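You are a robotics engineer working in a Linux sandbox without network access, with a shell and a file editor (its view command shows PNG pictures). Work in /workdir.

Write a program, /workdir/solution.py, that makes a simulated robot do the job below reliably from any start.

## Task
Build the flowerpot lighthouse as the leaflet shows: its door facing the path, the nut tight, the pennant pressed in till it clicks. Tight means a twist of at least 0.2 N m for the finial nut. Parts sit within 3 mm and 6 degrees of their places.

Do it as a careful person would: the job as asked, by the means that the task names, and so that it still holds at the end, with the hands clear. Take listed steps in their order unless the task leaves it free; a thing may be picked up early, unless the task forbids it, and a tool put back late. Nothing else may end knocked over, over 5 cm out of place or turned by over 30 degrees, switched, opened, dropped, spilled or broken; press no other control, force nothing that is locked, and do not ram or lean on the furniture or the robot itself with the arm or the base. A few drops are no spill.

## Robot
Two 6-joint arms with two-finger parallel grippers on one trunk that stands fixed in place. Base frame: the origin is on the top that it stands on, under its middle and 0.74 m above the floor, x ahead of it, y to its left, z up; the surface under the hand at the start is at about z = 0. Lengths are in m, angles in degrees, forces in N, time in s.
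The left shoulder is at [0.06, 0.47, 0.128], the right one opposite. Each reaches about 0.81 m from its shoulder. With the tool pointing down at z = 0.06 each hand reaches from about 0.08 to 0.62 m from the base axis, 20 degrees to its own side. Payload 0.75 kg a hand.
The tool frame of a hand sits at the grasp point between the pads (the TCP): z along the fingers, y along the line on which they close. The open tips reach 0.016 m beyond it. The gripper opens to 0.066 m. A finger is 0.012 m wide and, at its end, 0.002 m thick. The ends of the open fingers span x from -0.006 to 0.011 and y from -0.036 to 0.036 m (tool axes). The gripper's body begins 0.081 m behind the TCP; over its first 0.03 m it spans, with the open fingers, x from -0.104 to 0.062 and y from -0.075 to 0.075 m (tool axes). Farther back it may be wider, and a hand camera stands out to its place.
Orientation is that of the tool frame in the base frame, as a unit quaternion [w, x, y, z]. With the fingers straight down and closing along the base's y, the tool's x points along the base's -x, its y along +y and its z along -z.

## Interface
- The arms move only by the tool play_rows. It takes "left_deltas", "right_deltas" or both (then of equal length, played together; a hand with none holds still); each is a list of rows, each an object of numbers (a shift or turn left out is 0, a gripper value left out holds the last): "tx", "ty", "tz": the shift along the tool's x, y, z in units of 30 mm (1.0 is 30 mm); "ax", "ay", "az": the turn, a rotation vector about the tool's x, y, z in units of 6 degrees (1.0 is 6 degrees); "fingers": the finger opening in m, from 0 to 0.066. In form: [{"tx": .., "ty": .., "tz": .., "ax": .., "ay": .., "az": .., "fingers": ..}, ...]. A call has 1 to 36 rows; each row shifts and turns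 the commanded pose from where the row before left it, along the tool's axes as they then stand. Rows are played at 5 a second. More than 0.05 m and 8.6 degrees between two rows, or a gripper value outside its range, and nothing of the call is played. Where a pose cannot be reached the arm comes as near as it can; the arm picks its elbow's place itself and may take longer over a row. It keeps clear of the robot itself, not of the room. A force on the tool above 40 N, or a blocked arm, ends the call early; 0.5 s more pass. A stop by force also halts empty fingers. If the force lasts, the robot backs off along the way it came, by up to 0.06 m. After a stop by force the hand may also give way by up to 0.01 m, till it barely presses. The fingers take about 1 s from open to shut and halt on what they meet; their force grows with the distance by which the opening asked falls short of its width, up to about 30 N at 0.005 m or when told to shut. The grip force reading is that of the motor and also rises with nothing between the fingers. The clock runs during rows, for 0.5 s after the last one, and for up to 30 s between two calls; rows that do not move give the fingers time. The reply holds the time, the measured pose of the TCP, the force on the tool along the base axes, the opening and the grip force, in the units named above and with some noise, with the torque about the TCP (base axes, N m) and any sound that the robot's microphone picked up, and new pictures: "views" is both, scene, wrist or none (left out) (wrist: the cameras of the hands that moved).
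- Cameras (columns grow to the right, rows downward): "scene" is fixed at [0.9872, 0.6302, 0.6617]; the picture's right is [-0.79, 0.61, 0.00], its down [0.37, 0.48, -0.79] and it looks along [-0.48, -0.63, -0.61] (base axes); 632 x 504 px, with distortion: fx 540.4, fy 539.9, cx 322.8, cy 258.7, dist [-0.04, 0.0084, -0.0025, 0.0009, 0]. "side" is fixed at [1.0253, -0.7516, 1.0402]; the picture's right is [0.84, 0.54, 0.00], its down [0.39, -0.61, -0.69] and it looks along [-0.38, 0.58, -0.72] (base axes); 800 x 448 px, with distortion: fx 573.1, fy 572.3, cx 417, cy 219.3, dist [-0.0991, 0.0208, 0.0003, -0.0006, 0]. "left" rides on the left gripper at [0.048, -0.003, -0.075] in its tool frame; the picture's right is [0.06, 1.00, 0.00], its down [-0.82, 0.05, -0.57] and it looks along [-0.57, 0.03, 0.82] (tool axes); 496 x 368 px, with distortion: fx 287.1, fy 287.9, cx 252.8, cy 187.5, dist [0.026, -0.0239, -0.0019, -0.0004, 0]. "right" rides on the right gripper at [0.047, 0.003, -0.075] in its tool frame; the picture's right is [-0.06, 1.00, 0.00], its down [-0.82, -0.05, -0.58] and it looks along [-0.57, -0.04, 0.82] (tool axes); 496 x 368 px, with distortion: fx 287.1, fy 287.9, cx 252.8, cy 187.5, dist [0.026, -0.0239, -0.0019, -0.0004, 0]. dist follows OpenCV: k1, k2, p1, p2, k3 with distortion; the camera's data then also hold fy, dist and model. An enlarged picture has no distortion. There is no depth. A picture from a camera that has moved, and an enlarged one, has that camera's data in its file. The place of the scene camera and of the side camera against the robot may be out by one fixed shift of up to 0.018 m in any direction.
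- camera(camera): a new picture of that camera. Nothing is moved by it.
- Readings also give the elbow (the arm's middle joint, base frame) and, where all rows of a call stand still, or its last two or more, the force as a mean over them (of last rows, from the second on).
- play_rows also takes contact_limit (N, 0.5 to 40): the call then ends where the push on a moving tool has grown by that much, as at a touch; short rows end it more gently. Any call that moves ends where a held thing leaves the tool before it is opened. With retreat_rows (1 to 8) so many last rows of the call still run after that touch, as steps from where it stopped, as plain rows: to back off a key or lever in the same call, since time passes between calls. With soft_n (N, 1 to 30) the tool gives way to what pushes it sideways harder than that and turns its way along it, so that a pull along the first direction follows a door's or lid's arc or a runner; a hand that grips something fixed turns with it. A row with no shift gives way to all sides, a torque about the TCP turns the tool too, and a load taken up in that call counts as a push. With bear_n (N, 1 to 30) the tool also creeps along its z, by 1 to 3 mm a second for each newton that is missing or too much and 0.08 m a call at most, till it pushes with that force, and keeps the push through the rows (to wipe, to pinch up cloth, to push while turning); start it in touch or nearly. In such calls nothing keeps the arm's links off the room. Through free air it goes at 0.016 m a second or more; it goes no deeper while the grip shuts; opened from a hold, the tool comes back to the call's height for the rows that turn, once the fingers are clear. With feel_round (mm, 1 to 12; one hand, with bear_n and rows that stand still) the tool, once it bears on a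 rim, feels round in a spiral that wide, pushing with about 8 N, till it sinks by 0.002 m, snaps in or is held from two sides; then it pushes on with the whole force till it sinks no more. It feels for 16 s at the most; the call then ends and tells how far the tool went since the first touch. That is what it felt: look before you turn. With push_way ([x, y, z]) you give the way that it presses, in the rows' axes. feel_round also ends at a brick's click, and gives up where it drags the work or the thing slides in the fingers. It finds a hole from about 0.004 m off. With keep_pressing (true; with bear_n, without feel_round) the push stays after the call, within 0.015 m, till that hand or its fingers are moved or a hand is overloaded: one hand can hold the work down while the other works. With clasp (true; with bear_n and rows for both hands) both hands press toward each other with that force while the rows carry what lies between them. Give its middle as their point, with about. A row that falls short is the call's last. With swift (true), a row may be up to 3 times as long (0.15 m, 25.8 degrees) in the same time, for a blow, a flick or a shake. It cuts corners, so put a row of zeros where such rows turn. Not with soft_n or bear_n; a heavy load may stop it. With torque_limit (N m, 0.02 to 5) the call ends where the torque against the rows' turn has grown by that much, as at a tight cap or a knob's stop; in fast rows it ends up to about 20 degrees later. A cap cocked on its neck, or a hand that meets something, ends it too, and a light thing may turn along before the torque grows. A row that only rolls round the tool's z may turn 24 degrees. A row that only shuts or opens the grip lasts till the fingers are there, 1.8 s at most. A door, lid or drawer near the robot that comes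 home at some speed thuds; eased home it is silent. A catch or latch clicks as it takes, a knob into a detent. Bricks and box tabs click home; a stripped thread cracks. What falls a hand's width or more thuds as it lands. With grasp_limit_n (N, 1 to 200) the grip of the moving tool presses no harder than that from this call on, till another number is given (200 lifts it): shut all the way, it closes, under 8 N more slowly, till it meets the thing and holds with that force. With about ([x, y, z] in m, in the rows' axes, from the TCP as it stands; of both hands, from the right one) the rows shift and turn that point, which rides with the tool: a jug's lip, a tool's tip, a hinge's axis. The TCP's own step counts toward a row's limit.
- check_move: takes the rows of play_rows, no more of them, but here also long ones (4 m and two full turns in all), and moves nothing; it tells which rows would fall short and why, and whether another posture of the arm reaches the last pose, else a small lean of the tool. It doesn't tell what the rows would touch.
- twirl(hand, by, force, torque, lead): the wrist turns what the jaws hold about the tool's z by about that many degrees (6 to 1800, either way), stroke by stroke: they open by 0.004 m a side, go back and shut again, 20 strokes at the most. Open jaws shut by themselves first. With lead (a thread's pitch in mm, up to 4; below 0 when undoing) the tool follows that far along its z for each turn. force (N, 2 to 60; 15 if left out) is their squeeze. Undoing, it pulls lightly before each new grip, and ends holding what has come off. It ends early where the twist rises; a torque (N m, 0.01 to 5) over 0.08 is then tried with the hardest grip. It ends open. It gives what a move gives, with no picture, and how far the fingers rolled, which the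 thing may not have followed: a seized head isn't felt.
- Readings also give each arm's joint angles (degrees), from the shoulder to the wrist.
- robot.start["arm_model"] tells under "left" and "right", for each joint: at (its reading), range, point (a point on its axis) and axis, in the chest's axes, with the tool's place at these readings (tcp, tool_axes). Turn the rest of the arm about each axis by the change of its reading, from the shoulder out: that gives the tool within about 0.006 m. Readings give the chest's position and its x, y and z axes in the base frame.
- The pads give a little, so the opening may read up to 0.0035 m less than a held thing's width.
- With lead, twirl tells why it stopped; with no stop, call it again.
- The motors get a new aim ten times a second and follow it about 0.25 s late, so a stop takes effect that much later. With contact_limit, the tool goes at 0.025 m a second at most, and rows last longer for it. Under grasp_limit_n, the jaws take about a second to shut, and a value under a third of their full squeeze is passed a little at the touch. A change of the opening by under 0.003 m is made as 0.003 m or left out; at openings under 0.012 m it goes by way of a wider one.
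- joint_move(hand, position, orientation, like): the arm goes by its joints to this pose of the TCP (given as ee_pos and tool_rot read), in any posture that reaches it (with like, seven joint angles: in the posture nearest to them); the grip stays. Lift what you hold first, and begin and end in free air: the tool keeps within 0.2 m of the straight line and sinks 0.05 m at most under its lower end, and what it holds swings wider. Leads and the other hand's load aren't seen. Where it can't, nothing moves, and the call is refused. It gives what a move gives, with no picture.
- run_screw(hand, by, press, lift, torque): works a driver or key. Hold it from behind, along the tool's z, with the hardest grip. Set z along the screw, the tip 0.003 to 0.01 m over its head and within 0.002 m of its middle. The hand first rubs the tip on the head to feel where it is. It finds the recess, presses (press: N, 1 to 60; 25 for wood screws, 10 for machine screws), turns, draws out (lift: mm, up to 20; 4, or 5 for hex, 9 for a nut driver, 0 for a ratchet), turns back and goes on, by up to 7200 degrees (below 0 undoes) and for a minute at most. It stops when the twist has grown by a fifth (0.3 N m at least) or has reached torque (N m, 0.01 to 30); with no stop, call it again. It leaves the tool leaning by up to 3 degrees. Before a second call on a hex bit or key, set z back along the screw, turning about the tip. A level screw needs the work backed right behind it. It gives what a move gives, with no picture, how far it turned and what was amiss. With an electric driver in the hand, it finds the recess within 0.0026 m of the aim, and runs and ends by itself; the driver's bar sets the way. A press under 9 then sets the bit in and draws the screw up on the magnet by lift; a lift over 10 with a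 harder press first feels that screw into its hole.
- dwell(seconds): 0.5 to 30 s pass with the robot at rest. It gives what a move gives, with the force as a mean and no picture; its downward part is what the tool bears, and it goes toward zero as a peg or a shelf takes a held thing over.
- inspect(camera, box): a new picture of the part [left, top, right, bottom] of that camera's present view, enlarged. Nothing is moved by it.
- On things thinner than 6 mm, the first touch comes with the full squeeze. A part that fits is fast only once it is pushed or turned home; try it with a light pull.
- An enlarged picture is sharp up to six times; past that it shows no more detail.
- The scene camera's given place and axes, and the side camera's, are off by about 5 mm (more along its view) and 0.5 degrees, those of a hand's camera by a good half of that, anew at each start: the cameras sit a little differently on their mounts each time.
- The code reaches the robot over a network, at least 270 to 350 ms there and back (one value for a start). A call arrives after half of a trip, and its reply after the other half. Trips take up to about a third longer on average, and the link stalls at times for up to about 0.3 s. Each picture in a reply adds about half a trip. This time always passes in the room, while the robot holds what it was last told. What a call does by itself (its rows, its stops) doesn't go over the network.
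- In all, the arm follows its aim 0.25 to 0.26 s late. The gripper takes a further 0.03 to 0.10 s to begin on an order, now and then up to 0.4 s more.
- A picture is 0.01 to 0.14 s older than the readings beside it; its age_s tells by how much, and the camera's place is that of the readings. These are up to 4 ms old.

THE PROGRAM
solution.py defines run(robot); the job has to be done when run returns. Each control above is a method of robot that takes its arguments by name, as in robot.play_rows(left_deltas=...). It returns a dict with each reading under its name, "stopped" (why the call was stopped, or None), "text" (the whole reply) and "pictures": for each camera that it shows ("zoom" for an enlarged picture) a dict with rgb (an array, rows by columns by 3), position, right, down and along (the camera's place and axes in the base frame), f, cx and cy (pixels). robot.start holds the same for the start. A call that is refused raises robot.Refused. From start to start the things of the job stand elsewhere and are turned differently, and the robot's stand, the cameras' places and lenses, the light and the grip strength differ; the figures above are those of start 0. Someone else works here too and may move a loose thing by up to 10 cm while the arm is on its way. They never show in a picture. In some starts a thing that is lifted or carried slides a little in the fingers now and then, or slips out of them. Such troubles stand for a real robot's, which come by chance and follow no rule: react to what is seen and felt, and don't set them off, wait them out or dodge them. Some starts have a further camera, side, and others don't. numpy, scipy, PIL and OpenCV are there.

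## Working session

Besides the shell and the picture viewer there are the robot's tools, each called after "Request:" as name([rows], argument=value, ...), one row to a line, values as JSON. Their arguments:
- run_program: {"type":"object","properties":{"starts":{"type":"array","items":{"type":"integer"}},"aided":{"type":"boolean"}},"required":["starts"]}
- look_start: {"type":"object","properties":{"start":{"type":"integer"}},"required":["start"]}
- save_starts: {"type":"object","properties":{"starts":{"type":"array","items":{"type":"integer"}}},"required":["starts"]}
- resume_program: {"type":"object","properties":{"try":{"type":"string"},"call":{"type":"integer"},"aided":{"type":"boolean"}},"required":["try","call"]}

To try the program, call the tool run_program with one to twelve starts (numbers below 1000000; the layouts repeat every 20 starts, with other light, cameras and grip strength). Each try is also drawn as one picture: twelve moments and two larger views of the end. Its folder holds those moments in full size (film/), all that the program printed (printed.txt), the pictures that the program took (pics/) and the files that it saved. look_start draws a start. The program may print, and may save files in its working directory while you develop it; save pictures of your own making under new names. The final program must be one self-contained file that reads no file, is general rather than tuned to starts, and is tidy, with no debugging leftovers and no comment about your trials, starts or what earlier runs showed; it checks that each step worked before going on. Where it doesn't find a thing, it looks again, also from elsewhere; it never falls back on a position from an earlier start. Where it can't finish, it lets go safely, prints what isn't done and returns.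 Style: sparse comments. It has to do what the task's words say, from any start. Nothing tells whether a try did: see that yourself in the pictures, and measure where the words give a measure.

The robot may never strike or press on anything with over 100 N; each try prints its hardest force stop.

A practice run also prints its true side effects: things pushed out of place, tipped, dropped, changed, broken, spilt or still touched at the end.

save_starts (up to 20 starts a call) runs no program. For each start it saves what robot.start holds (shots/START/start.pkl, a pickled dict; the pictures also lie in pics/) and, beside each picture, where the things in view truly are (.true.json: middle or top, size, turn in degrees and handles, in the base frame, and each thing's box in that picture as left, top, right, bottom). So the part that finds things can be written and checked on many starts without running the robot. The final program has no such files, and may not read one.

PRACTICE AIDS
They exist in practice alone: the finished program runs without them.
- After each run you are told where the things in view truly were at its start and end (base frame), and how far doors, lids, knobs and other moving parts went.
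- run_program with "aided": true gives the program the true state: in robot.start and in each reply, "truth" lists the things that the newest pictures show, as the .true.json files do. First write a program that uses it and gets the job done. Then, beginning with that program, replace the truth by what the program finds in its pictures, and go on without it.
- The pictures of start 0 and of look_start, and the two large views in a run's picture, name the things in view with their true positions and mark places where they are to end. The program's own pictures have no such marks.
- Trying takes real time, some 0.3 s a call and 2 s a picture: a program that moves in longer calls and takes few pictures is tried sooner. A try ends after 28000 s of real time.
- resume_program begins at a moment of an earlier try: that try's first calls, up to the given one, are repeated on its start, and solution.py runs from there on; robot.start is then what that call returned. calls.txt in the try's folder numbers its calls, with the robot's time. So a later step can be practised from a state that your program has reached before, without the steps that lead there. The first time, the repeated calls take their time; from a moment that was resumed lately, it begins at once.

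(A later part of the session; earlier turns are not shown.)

```bash
cd /workdir; ls ref
```

```text
0.pkl
1.pkl
10.pkl
11.pkl
12.pkl
13.pkl
14.pkl
15.pkl
16.pkl
17.pkl
18.pkl
19.pkl
2.pkl
3.pkl
4.pkl
5.pkl
6.pkl
7.pkl
8.pkl
9.pkl
colours.pkl
found0.pkl
found1.pkl
found10.pkl
found11.pkl
found12.pkl
found13.pkl
found14.pkl
found15.pkl
found16.pkl
found17.pkl
found18.pkl
found19.pkl
found2.pkl
found3.pkl
found4.pkl
found5.pkl
found6.pkl
found7.pkl
found8.pkl
found9.pkl
```

```bash
cd /workdir && for s in 0 1 2 3 4 5 6 7 8 9; do echo "== 101$s"; grep -h "TROUBLE\|ALARM\|find \|via\|!!" runs/045_start101$s/log.txt | grep -v "ALARM nut\|find nut 0.[678]" | cut -c1-170 | head -14; done
```

```text
== 1010
[157 299s]    ALARM tube 0.13 0.7 208
[159 299s]    find tube 0.3 [579.8 119.3  16.8] 5 was [570.4 140.6  20.6] []
[161 299s]    find tube 0.7 [589.5  80.5  15.8] 0 was [570.4 140.6  20.6] []
[568 996s]    !! ['stopped in row 6 (left hand): the held thing left the tool; the commanded pose is now the measured one'] stopped in row 6 (left hand): the held thing l
[569 997s] TROUBLE the left arm stopped: stopped in row 6 (left hand): the held thing left the tool; the commanded pose is now the measured one ['persist', 'mount', 'move
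[580 1012s]    find roof 0.12 [445.   -0.7 213.6] 0 was [444.7 157.8 170.3] []
[582 1012s]    find roof 0.69 [451.2 163.8  16.3] 0 was [444.7 157.8 170.3] []
[1041 1982s]    !! ['heard: snap'] None
== 1011
[80 181s]    via [ 0.3 -0.1  0. ] 0 0.19988313183523454 right 0.23664306644377586
[947 1873s]    !! ['heard: snap'] None
== 1012
[453 826s]    ALARM base 0.57 0.33 45
[455 826s]    find base 0.84 [449.8 -38.7 115.7] 0 was [449.8 -38.7 115.7] []
[975 1878s]    !! ['heard: snap'] None
== 1013
[355 678s]    !! ['stopped in row 7 (right hand): the held thing left the tool; the commanded pose is now the measured one'] stopped in row 7 (right hand): the held thing
[356 679s] TROUBLE the right arm stopped: stopped in row 7 (right hand): the held thing left the tool; the commanded pose is now the measured one ['persist', 'mount', 'mo
[367 692s]    find small 0.84 [ 650.3 -298.1   27.7] 13 was [ 625.2 -313.    80.9] []
[976 1902s]    !! ['heard: snap'] None
== 1014
[946 1812s]    !! ['heard: snap'] None
== 1015
[910 1810s] TROUBLE the pennant is not between the fingers ['persist', 'mount', 'move', 'p', 'pick', 'seize']
[918 1827s]    ALARM pennant 0.36 0.51 111
[920 1827s]    find pennant 0.82 [548.2  29.7   2.9] 90 was [546.7  34.6   2.8] []
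[1000 1997s]    !! ['heard: snap'] None
== 1016
[990 1929s]    !! ['heard: snap'] None
== 1017
[141 287s] TROUBLE the hut sits badly in the fingers ['persist', 'mount', 'move', 'insert']
[383 723s] TROUBLE the spacer is not where it should be ['persist', 'mount', 'move', 'insert', 'look', 'observe']
[387 735s]    !! ['heard: thud'] None
[392 746s]    ALARM spacer 0.13 0.12 277
[394 746s]    find spacer 0.85 [448.7  10.5 147. ] 0 was [449.9  11.2 239.8] []
[624 1140s]    !! ['heard: thud', 'stopped in row 14 (left hand): the held thing left the tool; the commanded pose is now the measured one'] stopped in row 14 (left hand)
[625 1141s] TROUBLE the left arm stopped: stopped in row 14 (left hand): the held thing left the tool; the commanded pose is now the measured one ['persist', 'mount', 'mo
[636 1155s]    find nut 0.16 [477.1  85.8 242.9] 1 was [477.1  85.8 242.9] []
[1105 2108s]    !! ['heard: snap'] None
== 1018
[193 357s] TROUBLE the large is not where it should be ['persist', 'mount', 'move', 'p', 'pick', 'approach', 'observe']
[198 368s]    ALARM large 0.04 0.11 218
[200 368s]    find large 0.38 [437.8  -7.3 201.2] 3 was [ 419.7 -243.6   39.1] []
[202 368s]    find large 0.8 [ 499.8 -232.2   38.6] 0 was [ 419.7 -243.6   39.1] []
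[1043 1997s]    !! ['heard: snap'] None
== 1019
[944 1811s]    ALARM pennant 0.39 0.83 122
[946 1811s]    find pennant 0.81 [494.9 174.1  12.1] 90 was [495.5 171.3  12.2] []
[1040 1998s]    !! ['heard: snap'] None
```

```bash
cd /workdir && grep -l twirl dev/*.py; for f in $(grep -l twirl dev/*.py); do echo "--- $f"; cut -c1-230 $f | head -40; done; grep -h "twirl\|twist" runs/02[3-6]*/log.txt | cut -c1-260 | head -20
```

```text
dev/e10.py
--- dev/e10.py
def dev_main(robot):
    B=RESTORE('/workdir/runs/022_start0/ck_0724_n14.pkl'); room=B.room; left,arm=room.arms; nut=room.named('nut')[0]; base=room.base
    def look(a,s=2):
        base.pose=pose(rz(yaw_of(base.pose)),base.pose[:3,3]); nut.local=pose(p=UP*nut.local[2,3])
        room.observe(a,nut.middle-UP*0.06,{base:ON_TABLE*s},0.14,False)
    def tr():
        robot.camera(camera='scene'); return [TRUE(n)[0][1] for n in('nut','roof','medium','large','base')],TRUE('base')[0]
    left.grip(0.04); left.slide(backed(left.hand.pose)); room.park(left)
    arm.bear(np.zeros(3)); arm.slide(shifted(backed(arm.hand.pose,0.03),UP*0.02))
    g=Grasp('nut',10,26,38,0,10); G=g.at(pose(p=nut.pose[:3,3]),arm.bearing(nut.middle)-10*DEG); say('q',arm.chain.solve(G)/DEG)
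    room.travel(arm,arm.solve(backed(G)),0.042); room.observe(arm,nut.middle,{base:ON_TABLE},0.07); G=g.at(pose(p=nut.pose[:3,3]),arm.bearing(nut.middle)-10*DEG)
    arm.slide(G); arm.settle(G,1*MM,2*MM,2*DEG); arm.grip(0,200); base.ride(arm.hand); arm.held=base; z0=arm.hand.pose[2,3]
    arm.bear(UP*7)
    for k in range(5):
        arm.slide(shifted(arm.hand.pose,UP*(z0+0.024-arm.hand.pose[2,3])),4*MM); say('lift',(arm.hand.pose[2,3]-z0)/MM,arm.force,arm.opening)
        if arm.hand.pose[2,3]>z0+0.018: break
    say(tr())
    arm.slide(pose(rz(-45*DEG),(0.49,-0.17,0.024))@inv(base.local),10*MM); goal=pose(rz(-60*DEG),(0.475,-0.30,0.024))
    arm.slide(goal@inv(base.local),8*MM); say(tr())
    arm.slide(shifted(arm.hand.pose,UP*(z0+0.008-arm.hand.pose[2,3])),3*MM,learn=0); arm.bear(np.zeros(3)); arm.bias*=0
    B.let_go(arm,0.042); arm.slide(backed(arm.hand.pose,0.04)); t=tr(); say(t)
    base.pose=pose(rz(t[0][-1]*DEG),np.r_[t[1][0][:2]*MM,0.009]); look(arm,3); say('base',base.pose[:3,3]/MM)
    g=Grasp('nut',6,26,0,0,10)
    def centre():
        G=g.at(pose(p=nut.pose[:3,3]),arm.bearing(nut.middle)); return shifted(G,(nut.pose[:3,3]-G[:3,3])*[1,1,0])
    arm.slide(shifted(arm.hand.pose,UP*0.02)); arm.slide(backed(centre(),0.035)); room.observe(arm,nut.middle,{base:ON_TABLE*2},0.07,True)
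    for tq in (0.1,0.15,0.2,0.2,0.25,0.3,0.4,0.6):
        G=centre(); arm.slide(G); arm.settle(G,0.7*MM,1.5*MM,1.5*DEG); room.observe(arm,nut.middle,{base:ON_TABLE},0.07,False); G=centre(); arm.settle(G,0.7*MM,1.5*MM,1.5*DEG); say('at',gap(G,arm.hand.pose)/spread(1,1),tr())
        if tq==0.1: CHECK(B,'vertical')
        r=robot.twirl(hand='right',by=200,force=20,torque=tq,lead=1.25); arm.note(r)
        say('twirl',tq,[l for l in r['text'].split('\n') if not l.startswith(('left','right','chest','clock'))],r['right_moment'],r['right_opening'],gap(G,arm.hand.pose)/spread(1,1),tr())
        arm.grip(0.042); arm.anchor(arm.solve(backed(centre(),0.035)))
[766 1662s]    !! [] the twist at the wrist rose to the torque asked for
[767 1662s] twirl 0.1 ['fingers rolled: 0.0', 'strokes: 2', 'stopped: the twist at the wrist rose to the torque asked for'] {'stopped': 'the twist at the wrist rose to the torque asked for', 'clock': 1661.7, 'right_ee_pos': [0.4043, -0.0809, 0.2428], 'right_to
[769 1692s] twirl 0.15 ['fingers rolled: 12.0', 'strokes: 2', 'stopped: the grip shut on nothing'] {'stopped': 'the grip shut on nothing', 'clock': 1692.1, 'right_ee_pos': [0.3953, -0.0705, 0.2367], 'right_tool_rot': [-0.027, 0.224, 0.974, 0.024], 'right_ft_fo
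[771 1695s] twirl 0.2 ['fingers rolled: 0.0', 'strokes: 0', 'stopped: the jaws are shut, and hold nothing'] {'stopped': 'the jaws are shut, and hold nothing', 'clock': 1695.0, 'right_ee_pos': [0.395, -0.0714, 0.2377], 'right_tool_rot': [-0.027, 0.224, 0.974, 0
[773 1698s] twirl 0.2 ['fingers rolled: 0.0', 'strokes: 0', 'stopped: the jaws are shut, and hold nothing'] {'stopped': 'the jaws are shut, and hold nothing', 'clock': 1697.9, 'right_ee_pos': [0.3952, -0.0716, 0.2382], 'right_tool_rot': [-0.027, 0.225, 0.974, 
[775 1701s] twirl 0.25 ['fingers rolled: 0.0', 'strokes: 0', 'stopped: the jaws are shut, and hold nothing'] {'stopped': 'the jaws are shut, and hold nothing', 'clock': 1700.8, 'right_ee_pos': [0.3952, -0.0717, 0.2386], 'right_tool_rot': [-0.027, 0.225, 0.974,
[777 1704s] twirl 0.3 ['fingers rolled: 0.0', 'strokes: 0', 'stopped: the jaws are shut, and hold nothing'] {'stopped': 'the jaws are shut, and hold nothing', 'clock': 1703.7, 'right_ee_pos': [0.3953, -0.0718, 0.239], 'right_tool_rot': [-0.027, 0.225, 0.974, 0
[779 1707s] twirl 0.4 ['fingers rolled: 0.0', 'strokes: 0', 'stopped: the jaws are shut, and hold nothing'] {'stopped': 'the jaws are shut, and hold nothing', 'clock': 1706.6, 'right_ee_pos': [0.3954, -0.0717, 0.2392], 'right_tool_rot': [-0.027, 0.225, 0.974, 
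[764 1658s]    !! [] the twist at the wrist rose to the torque asked for
[765 1658s] twirl 0.1 ['fingers rolled: 8.0', 'strokes: 2', 'stopped: the twist at the wrist rose to the torque asked for'] [0.02, 0.0, -0.02] 0.0386 [  0.4   2.    1.8  -0.5   1.3 -14.9] ([-60.0, -85.0, -114.0, -23.0, -71.0], (array([ 479., -297.,  121.]), -7
[774 1684s]    !! [] the twist at the wrist rose to the torque asked for
[775 1684s] twirl 0.15 ['fingers rolled: 8.0', 'strokes: 2', 'stopped: the twist at the wrist rose to the torque asked for'] [0.06, 0.03, -0.04] 0.0397 [ -1.2   2.1   0.9   0.1  -0.1 -19.5] ([-64.0, -84.0, -113.0, -21.0, -70.0], (array([ 478., -296.,  121.]), 
[784 1712s]    !! [] the twist at the wrist rose to the torque asked for
[785 1712s] twirl 0.2 ['fingers rolled: 19.0', 'strokes: 2', 'stopped: the twist at the wrist rose to the torque asked for'] [0.03, 0.02, -0.02] 0.0397 [ -1.2   2.8   1.7  -0.1   0.3 -31.6] ([-71.0, -86.0, -114.0, -22.0, -70.0], (array([ 479., -295.,  121.]), 
[796 1770s] twirl 0.2 ['fingers rolled: 79.0', 'strokes: 2', 'stopped: the grip shut on nothing'] [0.0, 0.0, -0.02] 0.0 [  1.2  12.8   2.1   0.6   1.3 -93.1] ([-91.0, -99.0, -127.0, -33.0, -82.0], (array([ 482., -302.,  121.]), -82.0, 3))
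[804 1796s]    !! [] the twist at the wrist rose to the torque asked for
[805 1796s] twirl 0.25 ['fingers rolled: 5.0', 'strokes: 2', 'stopped: the twist at the wrist rose to the torque asked for'] [-0.04, 0.02, -0.04] 0.0371 [  0.9  -3.5   2.7  -0.8  -0.7 -11.7] ([-92.0, -101.0, -127.0, -33.0, -82.0], (array([ 482., -301.,  121.])
[815 1842s]    !! [] the twist at the wrist rose to the torque asked for
[816 1842s] twirl 0.3 ['fingers rolled: 86.0', 'strokes: 3', 'stopped: the twist at the wrist rose to the torque asked for'] [0.01, 0.03, 0.02] 0.0574 [ 5.  -3.1  0.9 -0.8 -0.  25.1] ([-110.0, -115.0, -141.0, -46.0, -95.0], (array([ 481., -304.,  121.]), -95.0
[832 1883s]    !! [] the twist at the wrist rose to the torque asked for
```

```bash
cd /workdir && for s in 0 1 2 3 4 5 6 7 8 9; do echo "== 101$s $(grep -h 'shut' runs/045_start101$s/log.txt | awk '{print $NF}' | sort -n | tail -1) $(grep -h WIND runs/045_start101$s/log.txt | cut -c1-60)"; grep -h " wind" runs/045_start101$s/log.txt | tail -4 | sed 's/\[\] \[\]//; s/  */ /g' | cut -c1-170; done
```

```text
== 1010 33.3 [666 1164s] WIND right 56 0 10.0 -110
[866 1652s] wind [ 0. 0. -0.1] [24.9 24.9 24.9 24.9 24.8 24.8] [ 0.6 0.6 0.1 0.1 -0.1 -0. ] False [-3.1 -4.2 -0.3] [-16. 5. -2.] 
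[893 1699s] wind [-0. 0. -0.3] [24.4 24.3 23.3 23.3 23.3 23.4] [-0.7 2.3 -0.2 0.2 -0.2 -4.1] False [0.9 0.5 0.8] [-18. 10. 16.] 
[908 1729s] wind [-0. 0. -0.6] [24.9 23.4 24.8] [ 0.3 0.2 -0. 0. -0.1 -0.1] True [-0.2 0.3 0.1] [ 1. -5. 9.] 
[937 1777s] wind [ 0. 0. -0.7] [24.8 24. 24.6 24.4 24.3 24.8] [ 0.4 0. 0.1 0. -0.1 -0.2] True [-0.2 -1.4 -0.7] [-16. 2. 10.] 
== 1011 28.9 [583 1096s] WIND right 30 0 10.0 -110
[795 1587s] wind [-0. 0. -0.2] [25.1 25.1 25.1 25.1 25.1 25.1] [ 0.2 0.4 -0. 0.1 -0. 0.5] False [-2.7 -1.9 0.7] [-11. 0. 0.] 
[821 1632s] wind [ 0. 0. -0.5] [23.4 23.4 23.4 23.4 23.4 23.6] [ 0. 0.3 -0.1 0.1 0. 0.5] False [-0.8 -1.8 -0.1] [ 3. 2. 10.] 
[836 1660s] wind [ 0. 0. -0.6] [24.9 23.4 24.9] [ 0.1 0.1 0.2 0. -0. 0.5] True [1. 0.5 0.7] [-5. -8. 16.] 
[862 1702s] wind [-0. 0. -0.6] [24.9 24.1 24.5 24.5 23.9 23.9] [ 1. -6.5 0.2 0. 0.1 -5.8] True [ 1.5 -2.7 -1. ] [ 0. -6. 4.] 
== 1012 31.2 [598 1084s] WIND right 56 0 10.0 -110
[802 1552s] wind [ 0. 0. -0.3] [24.1 23.3 23.3 23.3 23.3 23.3] [ 1.1 -1.9 0.3 -0.1 0.1 -1.2] False [-1.9 -4.1 0.9] [13. 2. 6.] 
[829 1598s] wind [ 0. 0. -0.7] [25.2 25.2 24.8 24.8 24.8 23.3] [-0.1 0.3 -0.1 0.1 0.1 0.1] False [-0.8 -3. 0.2] [ 6. -3. 5.] 
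[851 1636s] wind [ 0. -0. -0.8] [25.2 24.4 23.3 23.7 25.2] [-0.2 -0.7 0. 0. 0. -0.4] True [-0.4 0. 0.3] [-1. -4. 12.] 
[866 1662s] wind [-0. 0. -0.8] [25.2 23.3 24.4] [-0. -3.8 0.1 0. 0. -2.6] True [3.6 2.8 0.3] [-6. -9. 2.] 
== 1013 33.4 [592 1082s] WIND right 47 0 10.0 -110
[806 1576s] wind [ 0. 0. -0.4] [24.8 24.8 24.8 24.8 24.8 24.8] [ 0.1 0.5 0.1 0.2 0. -0.4] False [ 0.9 -0.8 0.7] [10. 4. 3.] 
[833 1624s] wind [ 0. 0. -0.7] [23.4 23.4 23.2 23.2 23.2 23.2] [ 0.1 0.9 -0. 0.1 0.1 -0.2] False [-2. -3.8 -2.5] [ 4. -16. 7.] 
[855 1664s] wind [ 0. 0. -1.1] [24.8 23.2 23.2 23.6 25. ] [-0.1 0.1 0.1 0.2 -0. -1. ] True [-0.1 -1.7 -1.1] [-3. 0. 18.] 
[871 1694s] wind [-0. -0. -1.1] [25. 23.2 25. ] [ 0.2 0.8 0.1 0.2 -0.1 -0.2] True [1. 0.2 0.5] [-2. 20. 13.] 
== 1014 33.3 [605 1077s] WIND right 47 0 10.0 -110
[796 1526s] wind [0. 0. 0.2] [24.9 24.9 24.9 24.9 24.9 24.9] [-1.2 0.4 0.1 0. 0.1 0.6] False [-1.8 -0.8 -0.1] [17. 6. 3.] 
[823 1572s] wind [ 0. 0. -0.2] [24.3 24.3 24.1 23.9 23.4 23.4] [-0. -0.2 -0.2 -0.1 -0.1 -0. ] False [-2.2 -1.3 0.1] [ 23. -11. 7.] 
[845 1612s] wind [ 0. 0. -0.5] [24.9 23.6 23.4 23.6 24.9] [-1.7 1.5 0.1 0. 0.2 -3. ] True [-0.3 -0.3 -0.2] [ 0. -3. 20.] 
[860 1640s] wind [ 0. 0. -0.5] [25.1 23.6 24.9] [-0. -0.4 0.2 0. 0.1 -0.2] True [2.2 1.9 1.4] [-13. -2. 17.] 
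== 1015 33.3 [584 1079s] WIND right 40 0 10.0 -110
[830 1640s] wind [ 0. 0. -0.] [24.2 23.2 23.2 23.2 23.2 23.2] [ 0.4 -0.5 0.2 -0. 0.1 -0.2] False [-0.7 -3.6 -2.6] [ 7. -21. 16.] 
[847 1672s] wind [-0. 0. -0.] [24.9 23.2 23.8] [ 0.6 -0.8 0.7 -0.1 -0. -0.1] True [2.6 2.3 4.2] [-6. 6. 13.] 
[872 1716s] wind [0. 0. 0.1] [24.4 24.8 23.7 24.1 21.7] [-1.8 -1.5 3.1 0. -1.2 0.1] False [1.9 3.2 1.2] [14. 0. 12.] 
[883 1739s] wind [ 0. -0. -0.1] [23.7 25.1] [-1.7 0.2 0.4 0.1 0.4 0. ] True [1. 0.2 1.7] [-6. 7. 15.] 
== 1016 27.0 [602 1084s] WIND right 56 0 10.0 -110
[808 1585s] wind [-0. 0. 0.1] [23.4 23.4 23.4 23.4 23.4 23.4] [ 0.2 0.3 -0.2 0.1 -0. -0.4] False [-1. -2.2 0.6] [ 3. -1. 2.] 
[835 1633s] wind [ 0. -0. -0.3] [25.1 25. 25. 25. 25. 25. ] [ 0.2 0.5 -0.1 0.1 -0. -0.5] False [-0.2 -1.6 0.4] [2. 8. 5.] 
[864 1686s] wind [ 0. -0. -0.7] [23.4 23.4 23.4 23.4 23.4 23.5] [-0.1 0.6 -0.3 0. -0. -0.7] False [-1.8 -2.2 -0.8] [ 5. 1. 12.] 
[881 1721s] wind [-0. 0. -0.8] [25. 23.4 24.6] [ 1.3 -3. 0. 0. -0.1 -2.6] True [4.5 3.8 2.6] [ -8. -10. 11.] 
== 1017 33.5 [674 1226s] WIND left 56 0 10.0 -110
[903 1733s] wind [ 0. 0. -0.5] [23.4 23.2 23.2 23.2 23.2 23.2] [-0.1 0.1 -0. 0. 0.1 0.7] False [ 2. -0.6 1.1] [ 0. -6. 1.] 
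[930 1780s] wind [ 0. -0. -0.8] [25.1 25.1 25.1 24.6 23.2 23.2] [-0.2 -0.3 -0.1 -0. 0.2 0.5] False [-1.3 0.9 -0.5] [ 5. 3. 13.] 
[944 1808s] wind [ 0. 0. -0.9] [24.9 23.2 24.1] [-0.2 -0. 0.1 -0.1 0.1 0.5] True [ 1.6 -0.5 0.6] [ -5. -11. 5.] 
[963 1841s] wind [ 0. 0. -0.9] [24.2 24.8 23.8 24.9] [-0.2 -0. 0.2 0. 0.1 0.4] True [-0.7 1.2 -0.6] [ -3. -13. 12.] 
== 1018 31.3 [645 1144s] WIND right 56 0 10.0 -110
[857 1650s] wind [ 0. 0. -0.2] [23.2 23.2 23.2 23.2 23.2 23.2] [-0.9 0.9 -0. 0. 0.1 0.3] False [-1.3 -4.5 -2.7] [ 7. -3. 5.] 
[885 1699s] wind [ 0. 0. -0.5] [25.1 25.1 25.1 25.1 25.1 25.1] [-1.2 1.2 0. 0. 0.1 -0.2] False [-1.1 -2.8 0.2] [-4. 6. 0.] 
[911 1745s] wind [ 0. -0. -0.9] [23.2 23.2 23.2 23.2 23.2 23.2] [-2.7 4.9 -0.2 0.2 0.1 -2.1] False [-0.2 0. -1.1] [-7. 8. 11.] 
[930 1780s] wind [ 0. -0. -1.1] [25.1 23.2 23.6 24.3] [-0.6 -2.8 -0.2 0.2 0. -1.8] True [ 1.8 1.1 -0.9] [ 1. 9. 22.] 
== 1019 27.9 [595 1071s] WIND right 56 0 10.0 -100
[860 1670s] wind [ 0. 0. -0.1] [23.2 23.2 23.2 23.2 23.2 23.2] [ 0.4 0.5 0.1 -0. 0.1 0.4] False [-2.6 -3.7 0.4] [16. 5. 4.] 
[886 1714s] wind [ 0. 0. -0.3] [24.3 23.5 23.5 23.2 23.2 23.2] [0.2 0.8 0.1 0.1 0.1 0. ] False [-2.1 -3.8 0.3] [ 8. -8. 3.] 
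[915 1763s] wind [ 0. -0. -0.6] [24.3 23.5 23.5 23.2 23.2 23.2] [ 0.4 -0.3 0. 0.1 0.2 -0.4] False [-2.7 -4.2 0. ] [ 0. -13. 3.] 
[934 1795s] wind [ 0. 0. -0.7] [24.6 23.2 23.5 24.6] [-0.2 0.5 0.2 0.1 0.1 0. ] True [-2.5 -3. 0.8] [ -7. -10. 8.] 
```

```bash
cd /workdir && cat src/g_plan.py
```

```text
# ---------------------------------------------------------------- choosing grasps

GRIPS = {  # height of the pads on the part and its width there, in mm
    "large": [(54, 56)], "medium": [(46, 49)], "small": [(38, 42)], "spacer": [(26, 19), (19, 19)],
    "saucer": [(10, 58), (4, 58)], "bead": [(15, 23), (11, 23)], "tube": [(22, 38.4), (16, 38.4)],
    "roof": [(10, 50), (5, 50)], "tree": [(25, 26)], "nut": [(10, 26), (6, 26)],
    "pennant": [(17, 13), (14, 13), (20, 13), (4, 7.8)], "hut": [(18, 49), (12, 49)],
    "base": [(190, 7.8), (130, 7.8)],
}
TURNS = np.arange(36) * 10 * DEG
STANDOFF, TIGHT, BASE_LIFT = 0.05, 0.8 * MM, 0.016
Step = collections.namedtuple("Step", "name seat depth caught mouth")
Carry = collections.namedtuple("Carry", "cost arm grasp start end turn end_turn")
LYING = {"pennant": [(-0.2, 1, 0), (-0.2, -1, 0)], "hut": [(1, 0, 0), (0, 1, 0)], "tree": [(1, 0, -0.3)],
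         "nut": [(1, 0, 0)]} | dict.fromkeys(("large", "medium", "small"), [(1, 0, -0.22)])
LYING |= dict.fromkeys(DISCS, [(1, 0, 0.45)])  # left on its rim like this, a disc settles the right way up
# in mm: seat on the base; travel from first engaging to the seat; how much of that shows that the part has caught;
# height of the engaging mouth on the part
STEPS = [Step(name, *(np.array(x) * MM for x in sizes)) for name, *sizes in (
    ("tree", (-69.8, -18.2, 10.1), 12, 1.4, 0), ("hut", (71, -12, 22.2), 9, 1.4, 0),
    ("large", (0, 0, 22.8), 150, 3, 57), ("spacer", (0, 0, 84.8), 145, 3, 0), ("medium", (0, 0, 73.8), 107, 3, 49),
    ("spacer", (0, 0, 127.8), 102, 3, 0), ("small", (0, 0, 124.8), 64, 3, 41), ("saucer", (0, 0, 170.8), 59, 3, 0),
    ("bead", (0, 0, 175.3), 55, 3, 0), ("tube", (0, 0, 175.3), 55, 3, 0), ("roof", (0, 0, 204.3), 26, 3, 0),
    ("nut", (0, 0, 221.5), 8.5, 0.5, 0), ("pennant", (0, 0, 236.5), 11, 6, 0))]


class Grasp:
    """A way to hold a part: a hand pose in the part's frame, still free to turn about the part's axis."""

    def __init__(self, name, height, width, lean, flip, depth):
        self.name, self.height, self.width = name, height * MM, width * MM
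        self.lean, self.flip = lean * DEG, flip  # DEV
        self.hand = (leaning(UP * height * MM, 0, lean * DEG) @ pose(rz(np.pi * flip))
                     @ pose(p=(-3.4 * MM, 0, -depth * MM)))
        self.cost = 0.6 * flip + 0.15 * (depth - 10) + 0.7 * ((height, width) != GRIPS[name][0])

    def at(self, M, turn):
        return M @ pose(rz(turn)) @ self.hand

    def span(self, turn):
        return 32 * MM if self.name == "hut" and abs(np.sin(turn)) > 0.7 else self.width

    def opening(self, turn):
        spare = {"pennant": 9 * MM, "hut": 17 * MM + abs(skew(turn)) * 0.045}.get(self.name, 13 * MM)
        return min(self.span(turn) + spare, WIDE)


def skew(turn):
    return wrap(4 * turn) / 4


@functools.cache
def grasps(name):
    return [Grasp(name, *grip, lean, flip, depth) for grip in GRIPS[name] for flip in (0, 1)
            for lean in (0, 15, 30, 40, 47, 52, 56, 60, 66, 75, 90, 105, 120, 132, 144, 160) for depth in (10, 14)]


def strain(q):
    """How awkward postures are."""
    _, _, elbow, roll, bend, twist = np.moveaxis(q, -1, 0) / DEG
    over = [(50 - elbow) / 10, (22 - abs(bend)) / 10, (bend - 105) / 8, (-bend - 85) / 8, (abs(twist) - 145) / 10]
    return np.nan_to_num(np.sum(np.maximum(over, 0) ** 2, 0) + (roll / 100) ** 2, nan=np.inf)


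def backed(M, distance=STANDOFF):
    return M @ pose(p=(0, 0, -distance))


class Visit:
    """The cost of a hand coming to a part that rests at a place, and lifting it, for each turn of a grasp."""

    def __init__(self, arm, grasp, place):
        self.arm, self.grasp, self.place, self.checked = arm, grasp, place, set()
        M = grasp.at(place.at, place.turns)
        self.q = arm.chain.solve(np.array([M, backed(M, 0.02), backed(M)]
                                          + [shifted(M, UP * place.rise * share) for share in (0.25, 0.5, 1)]))
        self.cost = strain(self.q).max(0) + 0.003 * (np.ptp(self.q, axis=0) / DEG / 4).max(1) ** 2
        self.cost += 20 * M[:, 2, 2].clip(0) ** 2 + (grasp.name == "hut") * (skew(TURNS) / (11 * DEG)) ** 2
        self.cost[np.isnan(self.cost) | (grasp.name == "hut") & (np.abs(skew(TURNS)) > 25 * DEG)] = np.inf

    def check(self, k):
        self.checked.add(k)
        least, opening = 10 * MM, self.grasp.opening(self.place.turns[k])
        for n, spare in enumerate(np.array([0, 1, 4, 1, 1, 4]) * MM - self.place.slack):
            if least > TIGHT:
                least = self.place.obstacles[n > 2].clearance(self.arm, self.q[n, k], opening, None, least + spare,
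                                                              TIGHT + spare) - spare
        self.cost[k] += (2 * MM / least) ** 2 if least > TIGHT else np.inf


class Place:
    """A pose of a part among the other things; the part leaves it by a rise, and slack lets the fingers brush past."""

    def __init__(self, things, part, at, rise=0.05, slack=0):
        self.name, self.at, self.rise, self.slack, self.visits = part.name, at, rise, slack, {}
        others = [thing for thing in things if thing is not part]
        self.obstacles = Obstacles([*others, Frame(at, part.shape)]), Obstacles(others)
        self.on_base = floor_under(at[None, :3, 3], others)[0] > 0.02
        level = np.arctan2(at[2, 1], at[2, 0]) * (part.name != "hut" and abs(at[2, 2]) < 0.8)
        self.turns = TURNS + wrap(36 * level) / 36

    def visit(self, arm, grasp):
        if (arm, grasp) not in self.visits:
            self.visits[arm, grasp] = Visit(arm, grasp, self)
        return self.visits[arm, grasp]


def best_pair(start, end, between, limit):
    """The cheapest turns of a grasp at both ends of a carry; clearances are checked only as they matter."""
    while True:
        total = start.cost[:, None] + end.cost + between
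        a, b = np.unravel_index(np.argmin(total), total.shape)
        if not total[a, b] < limit:
            return None
        if b not in end.checked:
            end.check(b)
        elif a not in start.checked:
            start.check(a)
        else:
            return total[a, b], start.place.turns[a], end.place.turns[b]


def turn_costs(end):
    """What it costs that a part arrives turned about its own axis."""
    turn = np.abs(wrap(TURNS[None] - TURNS[:, None]))
    if end.name == "hut":
        return np.where((np.sin(turn) < 0.5) & (np.abs(skew(TURNS)) < 0.01), 0, np.inf)
    if end.name == "base" or end.name == "pennant" and tilt_of(end.at) > 45 * DEG:
        return np.where(turn < 0.01, 0, np.inf)
    return turn * {"large": 0.5, "pennant": 0.2}.get(end.name, 0)


def plan_carry(arms, starts, end, limit):
    """The cheapest way to carry a part to a place, or None."""
    best, options, between = None, [], turn_costs(end)
    for arm, start in itertools.product(arms, starts):
        if max(arm.reach(start.at), arm.reach(end.at)) < 0.82:
            known, new = sorted((start, end), key=lambda place: -len(place.visits))
            for grasp in grasps(end.name):
                if (bound := grasp.cost + known.visit(arm, grasp).cost.min()) < limit:
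                    options.append((bound + new.visit(arm, grasp).cost.min(), arm, grasp, start))
    for bound, arm, grasp, start in sorted(options, key=lambda o: o[0]):
        if bound < limit and (pair := best_pair(start.visit(arm, grasp), end.visit(arm, grasp), between,
                                                limit - grasp.cost)):
            best = Carry(pair[0] + grasp.cost, arm, grasp, start, end, *pair[1:])
            limit = best.cost - 0.15
    return best


def places(things, part, slack=0):
    """Where a part is now; one that lies and has two like ends may be taken either way round."""
    base = next(thing for thing in things if thing.name == "base")
    on_rod = part is not base and norm((part.middle - base.middle)[:2]) < 0.015
    poses = [part.pose] + [flipped(part)] * bool(part.name in TWO_ENDED and tilt_of(part.pose) > 45 * DEG)
    skin = carry(part.pose, part.shape.skin(3 * MM)[0])
    sunk = np.clip(-min([skin[:, 2].min()] + [t.distance(skin).min() for t in things if t.name == "board"]), 0, 2 * MM)
    return [Place(things, part, shifted(at, UP * sunk), max(0.25 - at[2, 3], 0.03) if on_rod else 0.05, slack)
            for at in poses]


def seat_place(things, part, base, step):
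    return Place(things, part, base @ pose(p=step.seat), step.depth + step.mouth + 0.02)


def stations(arms, things, part, goal, ups):
    """Free places to put a part down at, for a new grasp or the other hand; the handiest first."""
    spots, radius = grid((0.3, 0.66), (-0.42, 0.42), 0.015), norm(part.shape.box[1, :2])
    others = [thing for thing in things if thing is not part]
    floors = np.array([floor_under(spots + rz(a) @ (radius + 4 * MM, 0, 0), others) for a in np.arange(8) * np.pi / 4])
    spots[:, 2] = floors[0]
    room = np.min([t.distance(spots + UP * 0.02) if t.name != "base" else
                   norm((spots[:, None] - carry(t.pose, FITTINGS))[..., :2], axis=2).min(1) - 5 * MM
                   for t in others if t.name != "board"], 0) - radius
    cost = 0.5 * norm(spots - part.middle, axis=1) + (0.03 / room.clip(1e-3, 0.12)) ** 2
    for point in (part.middle, goal.at[:3, 3]):
        reach = np.array([norm((spots - arm.shoulder)[:, :2], axis=1) for arm in arms])
        strains = np.maximum(np.abs(reach - 0.5) - 0.1, 0) ** 2 * 200
        cost += (strains + [[max(arm.reach(pose(p=point)) - 0.6, 0) ** 2 * 200] for arm in arms]).min(0)
    cost[(np.ptp(floors, axis=0) > 0) | (room < 0.012)] = np.inf
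    rests = [rz(turn) @ swing(unit(np.array(up, float)), UP) for up in ups
             for turn in TURNS[:36 if up[2] < 1 else 18 if part.name == "hut" else 1:3]]
    for _ in range(14 if len(rests) < 12 else 6):
        if np.isfinite(cost.min()):
            spot = spots[np.argmin(cost)]
            cost += 3 * np.exp(-norm(spots - spot, axis=1) ** 2 / 0.03 ** 2)
            for R in rests:
                yield Place(things, part, pose(R, spot + lowest(part.shape, R)))


def plan_part(arms, things, part, goal, slack=0):
    """The first carry on a part's way to its goal; that may lead to a station. None if it cannot be taken."""
    starts, nearer = places(things, part, slack), None
    best = plan_carry(arms, starts, goal, 25)
    limit = (best.cost if best else 40) - (8 if part.name == "tree" else 4)
    for ups in ([UP] * (part.name != "pennant"), LYING.get(part.name, [])):
        for station in stations(arms, things, part, goal, ups) if limit > 1 else ():
            if limit > 1 and (first := plan_carry(arms, starts, station, limit)):
                nearer = nearer or first
                if second := plan_carry(arms, [station], goal, limit - first.cost):
                    best, limit = first, first.cost + second.cost - 1
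                    say("   via", np.round(station.at[:3, 3], 2), round(tilt_of(station.at) / DEG), first.cost, second.arm.name, second.cost)  # DEV
        limit -= 3
    if best or nearer or slack > 4 * MM:
        return best or nearer
    say("   slack")  # DEV
    return plan_part(arms, things, part, goal, slack + 1.5 * MM)


def plan_return(things, part, plan):
    """A place and a turn of the grasp for leaving a part that could not be delivered."""
    if part.name != "pennant" and plan.start.on_base:
        for place in stations([plan.arm], things, part, plan.start, [UP]):
            visit = place.visit(plan.arm, plan.grasp)
            if pair := best_pair(visit, visit, np.where(np.eye(36), 0, np.inf), 12):
                return place, pair[1]
    return plan.start, plan.turn


def plan_stroke(arms, choices, things, part, angle):
    """The grasp that turns a part on the rod farthest toward an angle."""
    place, options = Place(things, part, part.pose, 3 * MM), []
    steps = int(np.sign(angle)) * np.arange(min(int(abs(angle) / (10 * DEG)) + 2, 12))
    for arm, grasp in itertools.product(arms, choices):
        visit = place.visit(arm, grasp)
        for k in np.flatnonzero(visit.cost < 6):
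            run = (k + steps) % 36
            smooth = (visit.cost[run[1:]] < 6) & (np.abs(np.diff(visit.q[0, run], axis=0)).max(1) < 35 * DEG)
            over_flag = part.name == "pennant" and grasp.hand[2, 2] < -0.1 and np.cos(place.turns[k]) < -0.5
            options += [(2 * grasp.cost + 8 * over_flag + visit.cost[run[:n + 1]].max() - n, visit, run[:n + 1])
                        for n in range(1, np.cumprod(smooth).sum() + 1)]

    @functools.cache
    def free(visit, k):
        opening = visit.grasp.opening(0)
        return all(place.obstacles[1].clearance(visit.arm, q, opening, None, 3 * MM, 2 * MM) > 2 * MM
                   for q in visit.q[:3, k])

    for _, visit, run in sorted(options, key=lambda o: o[0]):
        if all(free(visit, k) for k in run):
            if run[0] not in visit.checked:
                visit.check(run[0])
            if visit.cost[run[0]] < np.inf:
                return visit.arm, visit.grasp, place.turns[run[0]], steps[len(run) - 1] * 10 * DEG
    raise Trouble(f"no hand can turn the {part.name}")


def pressing(pennant, heading, height):
    """The hand pose that has the groove between the shut fingers level over the pennant's mast."""
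    top = carry(pennant.pose, UP * pennant.shape.box[1, 2])
    return leaning(top + UP * height, heading, 78 * DEG) @ pose(p=(-11.3 * MM, 0, -MM))


def plan_press(arms, pennant):
    options = [(strain(arm.chain.solve(pressing(pennant, heading, 0))) + abs(wrap(heading - arm.bearing(pennant.middle))),
                arm, heading) for arm in arms for heading in TURNS]
    return min(options, key=lambda o: o[0])[1:]


def base_clearance(things, at, lifted=0):
    """How far the rim of the base's plate stays from the other things."""
    rim = carry(at, PLATE_RIM) + UP * lifted
    return min(t.distance(rim).min() + 0.01 * (t.name == "board") for t in things
               if t.lineage()[-1].name != "base" and not (lifted and t.name == "board"))


def base_way(start, end):
    turn = wrap(yaw_of(end) - yaw_of(start))
    return [pose(rz(yaw_of(start) + turn * t), start[:3, 3] + (end - start)[:3, 3] * t + UP * BASE_LIFT)
            for t in eased(max(abs(turn) / (3 * DEG), norm((end - start)[:3, 3]) / (6 * MM)))]


def plan_base_carry(arms, things, base, end):
    way, rest = base_way(base.pose, end)[::2], [t for t in things if t.lineage()[-1] is not base]
    if min(base_clearance(things, at, MM) for at in way) > 4 * MM:
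        start, end = (Place(rest, base, at, 2 * BASE_LIFT) for at in (base.pose, end))
        for arm in sorted(arms, key=lambda a: a.reach(base.pose)):
            if plan := plan_carry([arm], [start], end, 8):
                postures = arm.chain.solve(np.array([plan.grasp.at(at, plan.turn) for at in way]))
                if (np.abs(np.diff(postures, axis=0)).max(initial=0) < 30 * DEG and strain(postures).max() < 10
                        and min(start.obstacles[1].clearance(arm, q, 0.01) for q in postures) > 2 * MM):
                    return plan


def plan_base(arms, things, base, todo):
    """The carry that brings the base to where the remaining (step, part) are easiest; None if it may stay."""
    here, rest = base.pose, [t for t in things if t.lineage()[-1] is not base]
    riders = [t for t in things if t.parent is base]

    def guess(at):
        cost = 0
        for step, part in todo:
            arm, seat = min(arms, key=lambda a: a.reach(part.pose)), at @ pose(p=step.seat)
            behind = unit((seat - at)[:2, 3]) @ unit(at[:2, 3] - arm.shoulder[:2] * [1, 1.5])
            cost += 100 * max(arm.reach(at) - 0.58, 0) ** 2 + 4 * max(behind - 0.1, 0) * bool(step.seat[0])
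        return cost

    def trial(at, limit):
        cost, stood = 0, [*rest, Frame(at, base.shape, "base"), *(Frame(at @ t.local, t.shape) for t in riders)]
        for step, part in todo:
            if step.name in ("tree", "hut", "large", "saucer") and cost < limit:
                seat = seat_place(stood, part, at, step)
                if plan := plan_carry(arms, starts[part], seat, min(5, limit - cost)):
                    cost += plan.cost
                else:
                    plan = limit - cost > 5 and plan_carry(arms, [seat], seat, min(18, 2 * (limit - cost - 5)))
                    cost += 5 + plan.cost / 2 if plan else 14
                stood = [t for t in stood if t is not part] + [Frame(at @ pose(p=step.seat), part.shape)]
        return cost

    starts = {part: places(things, part) for _, part in todo}
    best, least, options = None, guess(here) + trial(here, np.inf) - 2.5, []
    front = max(carry(here, PLATE_RIM)[:, 0].max(), 0.68)
    for shift, turn in itertools.product(grid((-0.12, 0.031), (-0.09, 0.121), 0.015), np.arange(-100, 101, 10) * DEG):
        at = pose(rz(yaw_of(here) + turn), (here[:3, 3] + shift) * [1, 1, 0])
        if (cost := guess(at) + 0.7 * abs(turn) + 5 * norm(shift)) < least and carry(at, PLATE_RIM)[:, 0].max() < front:
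            if (clear := base_clearance(things, at)) > 0.016:
                options.append((cost + (0.016 / min(clear, 0.04)) ** 3, at, np.r_[shift / 0.03, turn / 0.25]))
    order, moves = (np.array([option[k] for option in options]) for k in (0, 2))
    for _ in range(min(40, len(options))):
        k = np.argmin(order)
        cost, at, _ = options[k]
        order += 2 * np.exp(-np.sum((moves - moves[k]) ** 2, 1))
        order[k] = np.inf
        if cost < least and (cost := cost + trial(at, least - cost)) < least:
            if (plan := plan_base_carry(arms, things, base, at)) and cost + plan.cost / 2 < least:
                best, least = plan, cost + plan.cost / 2 - 0.5
    return best
```

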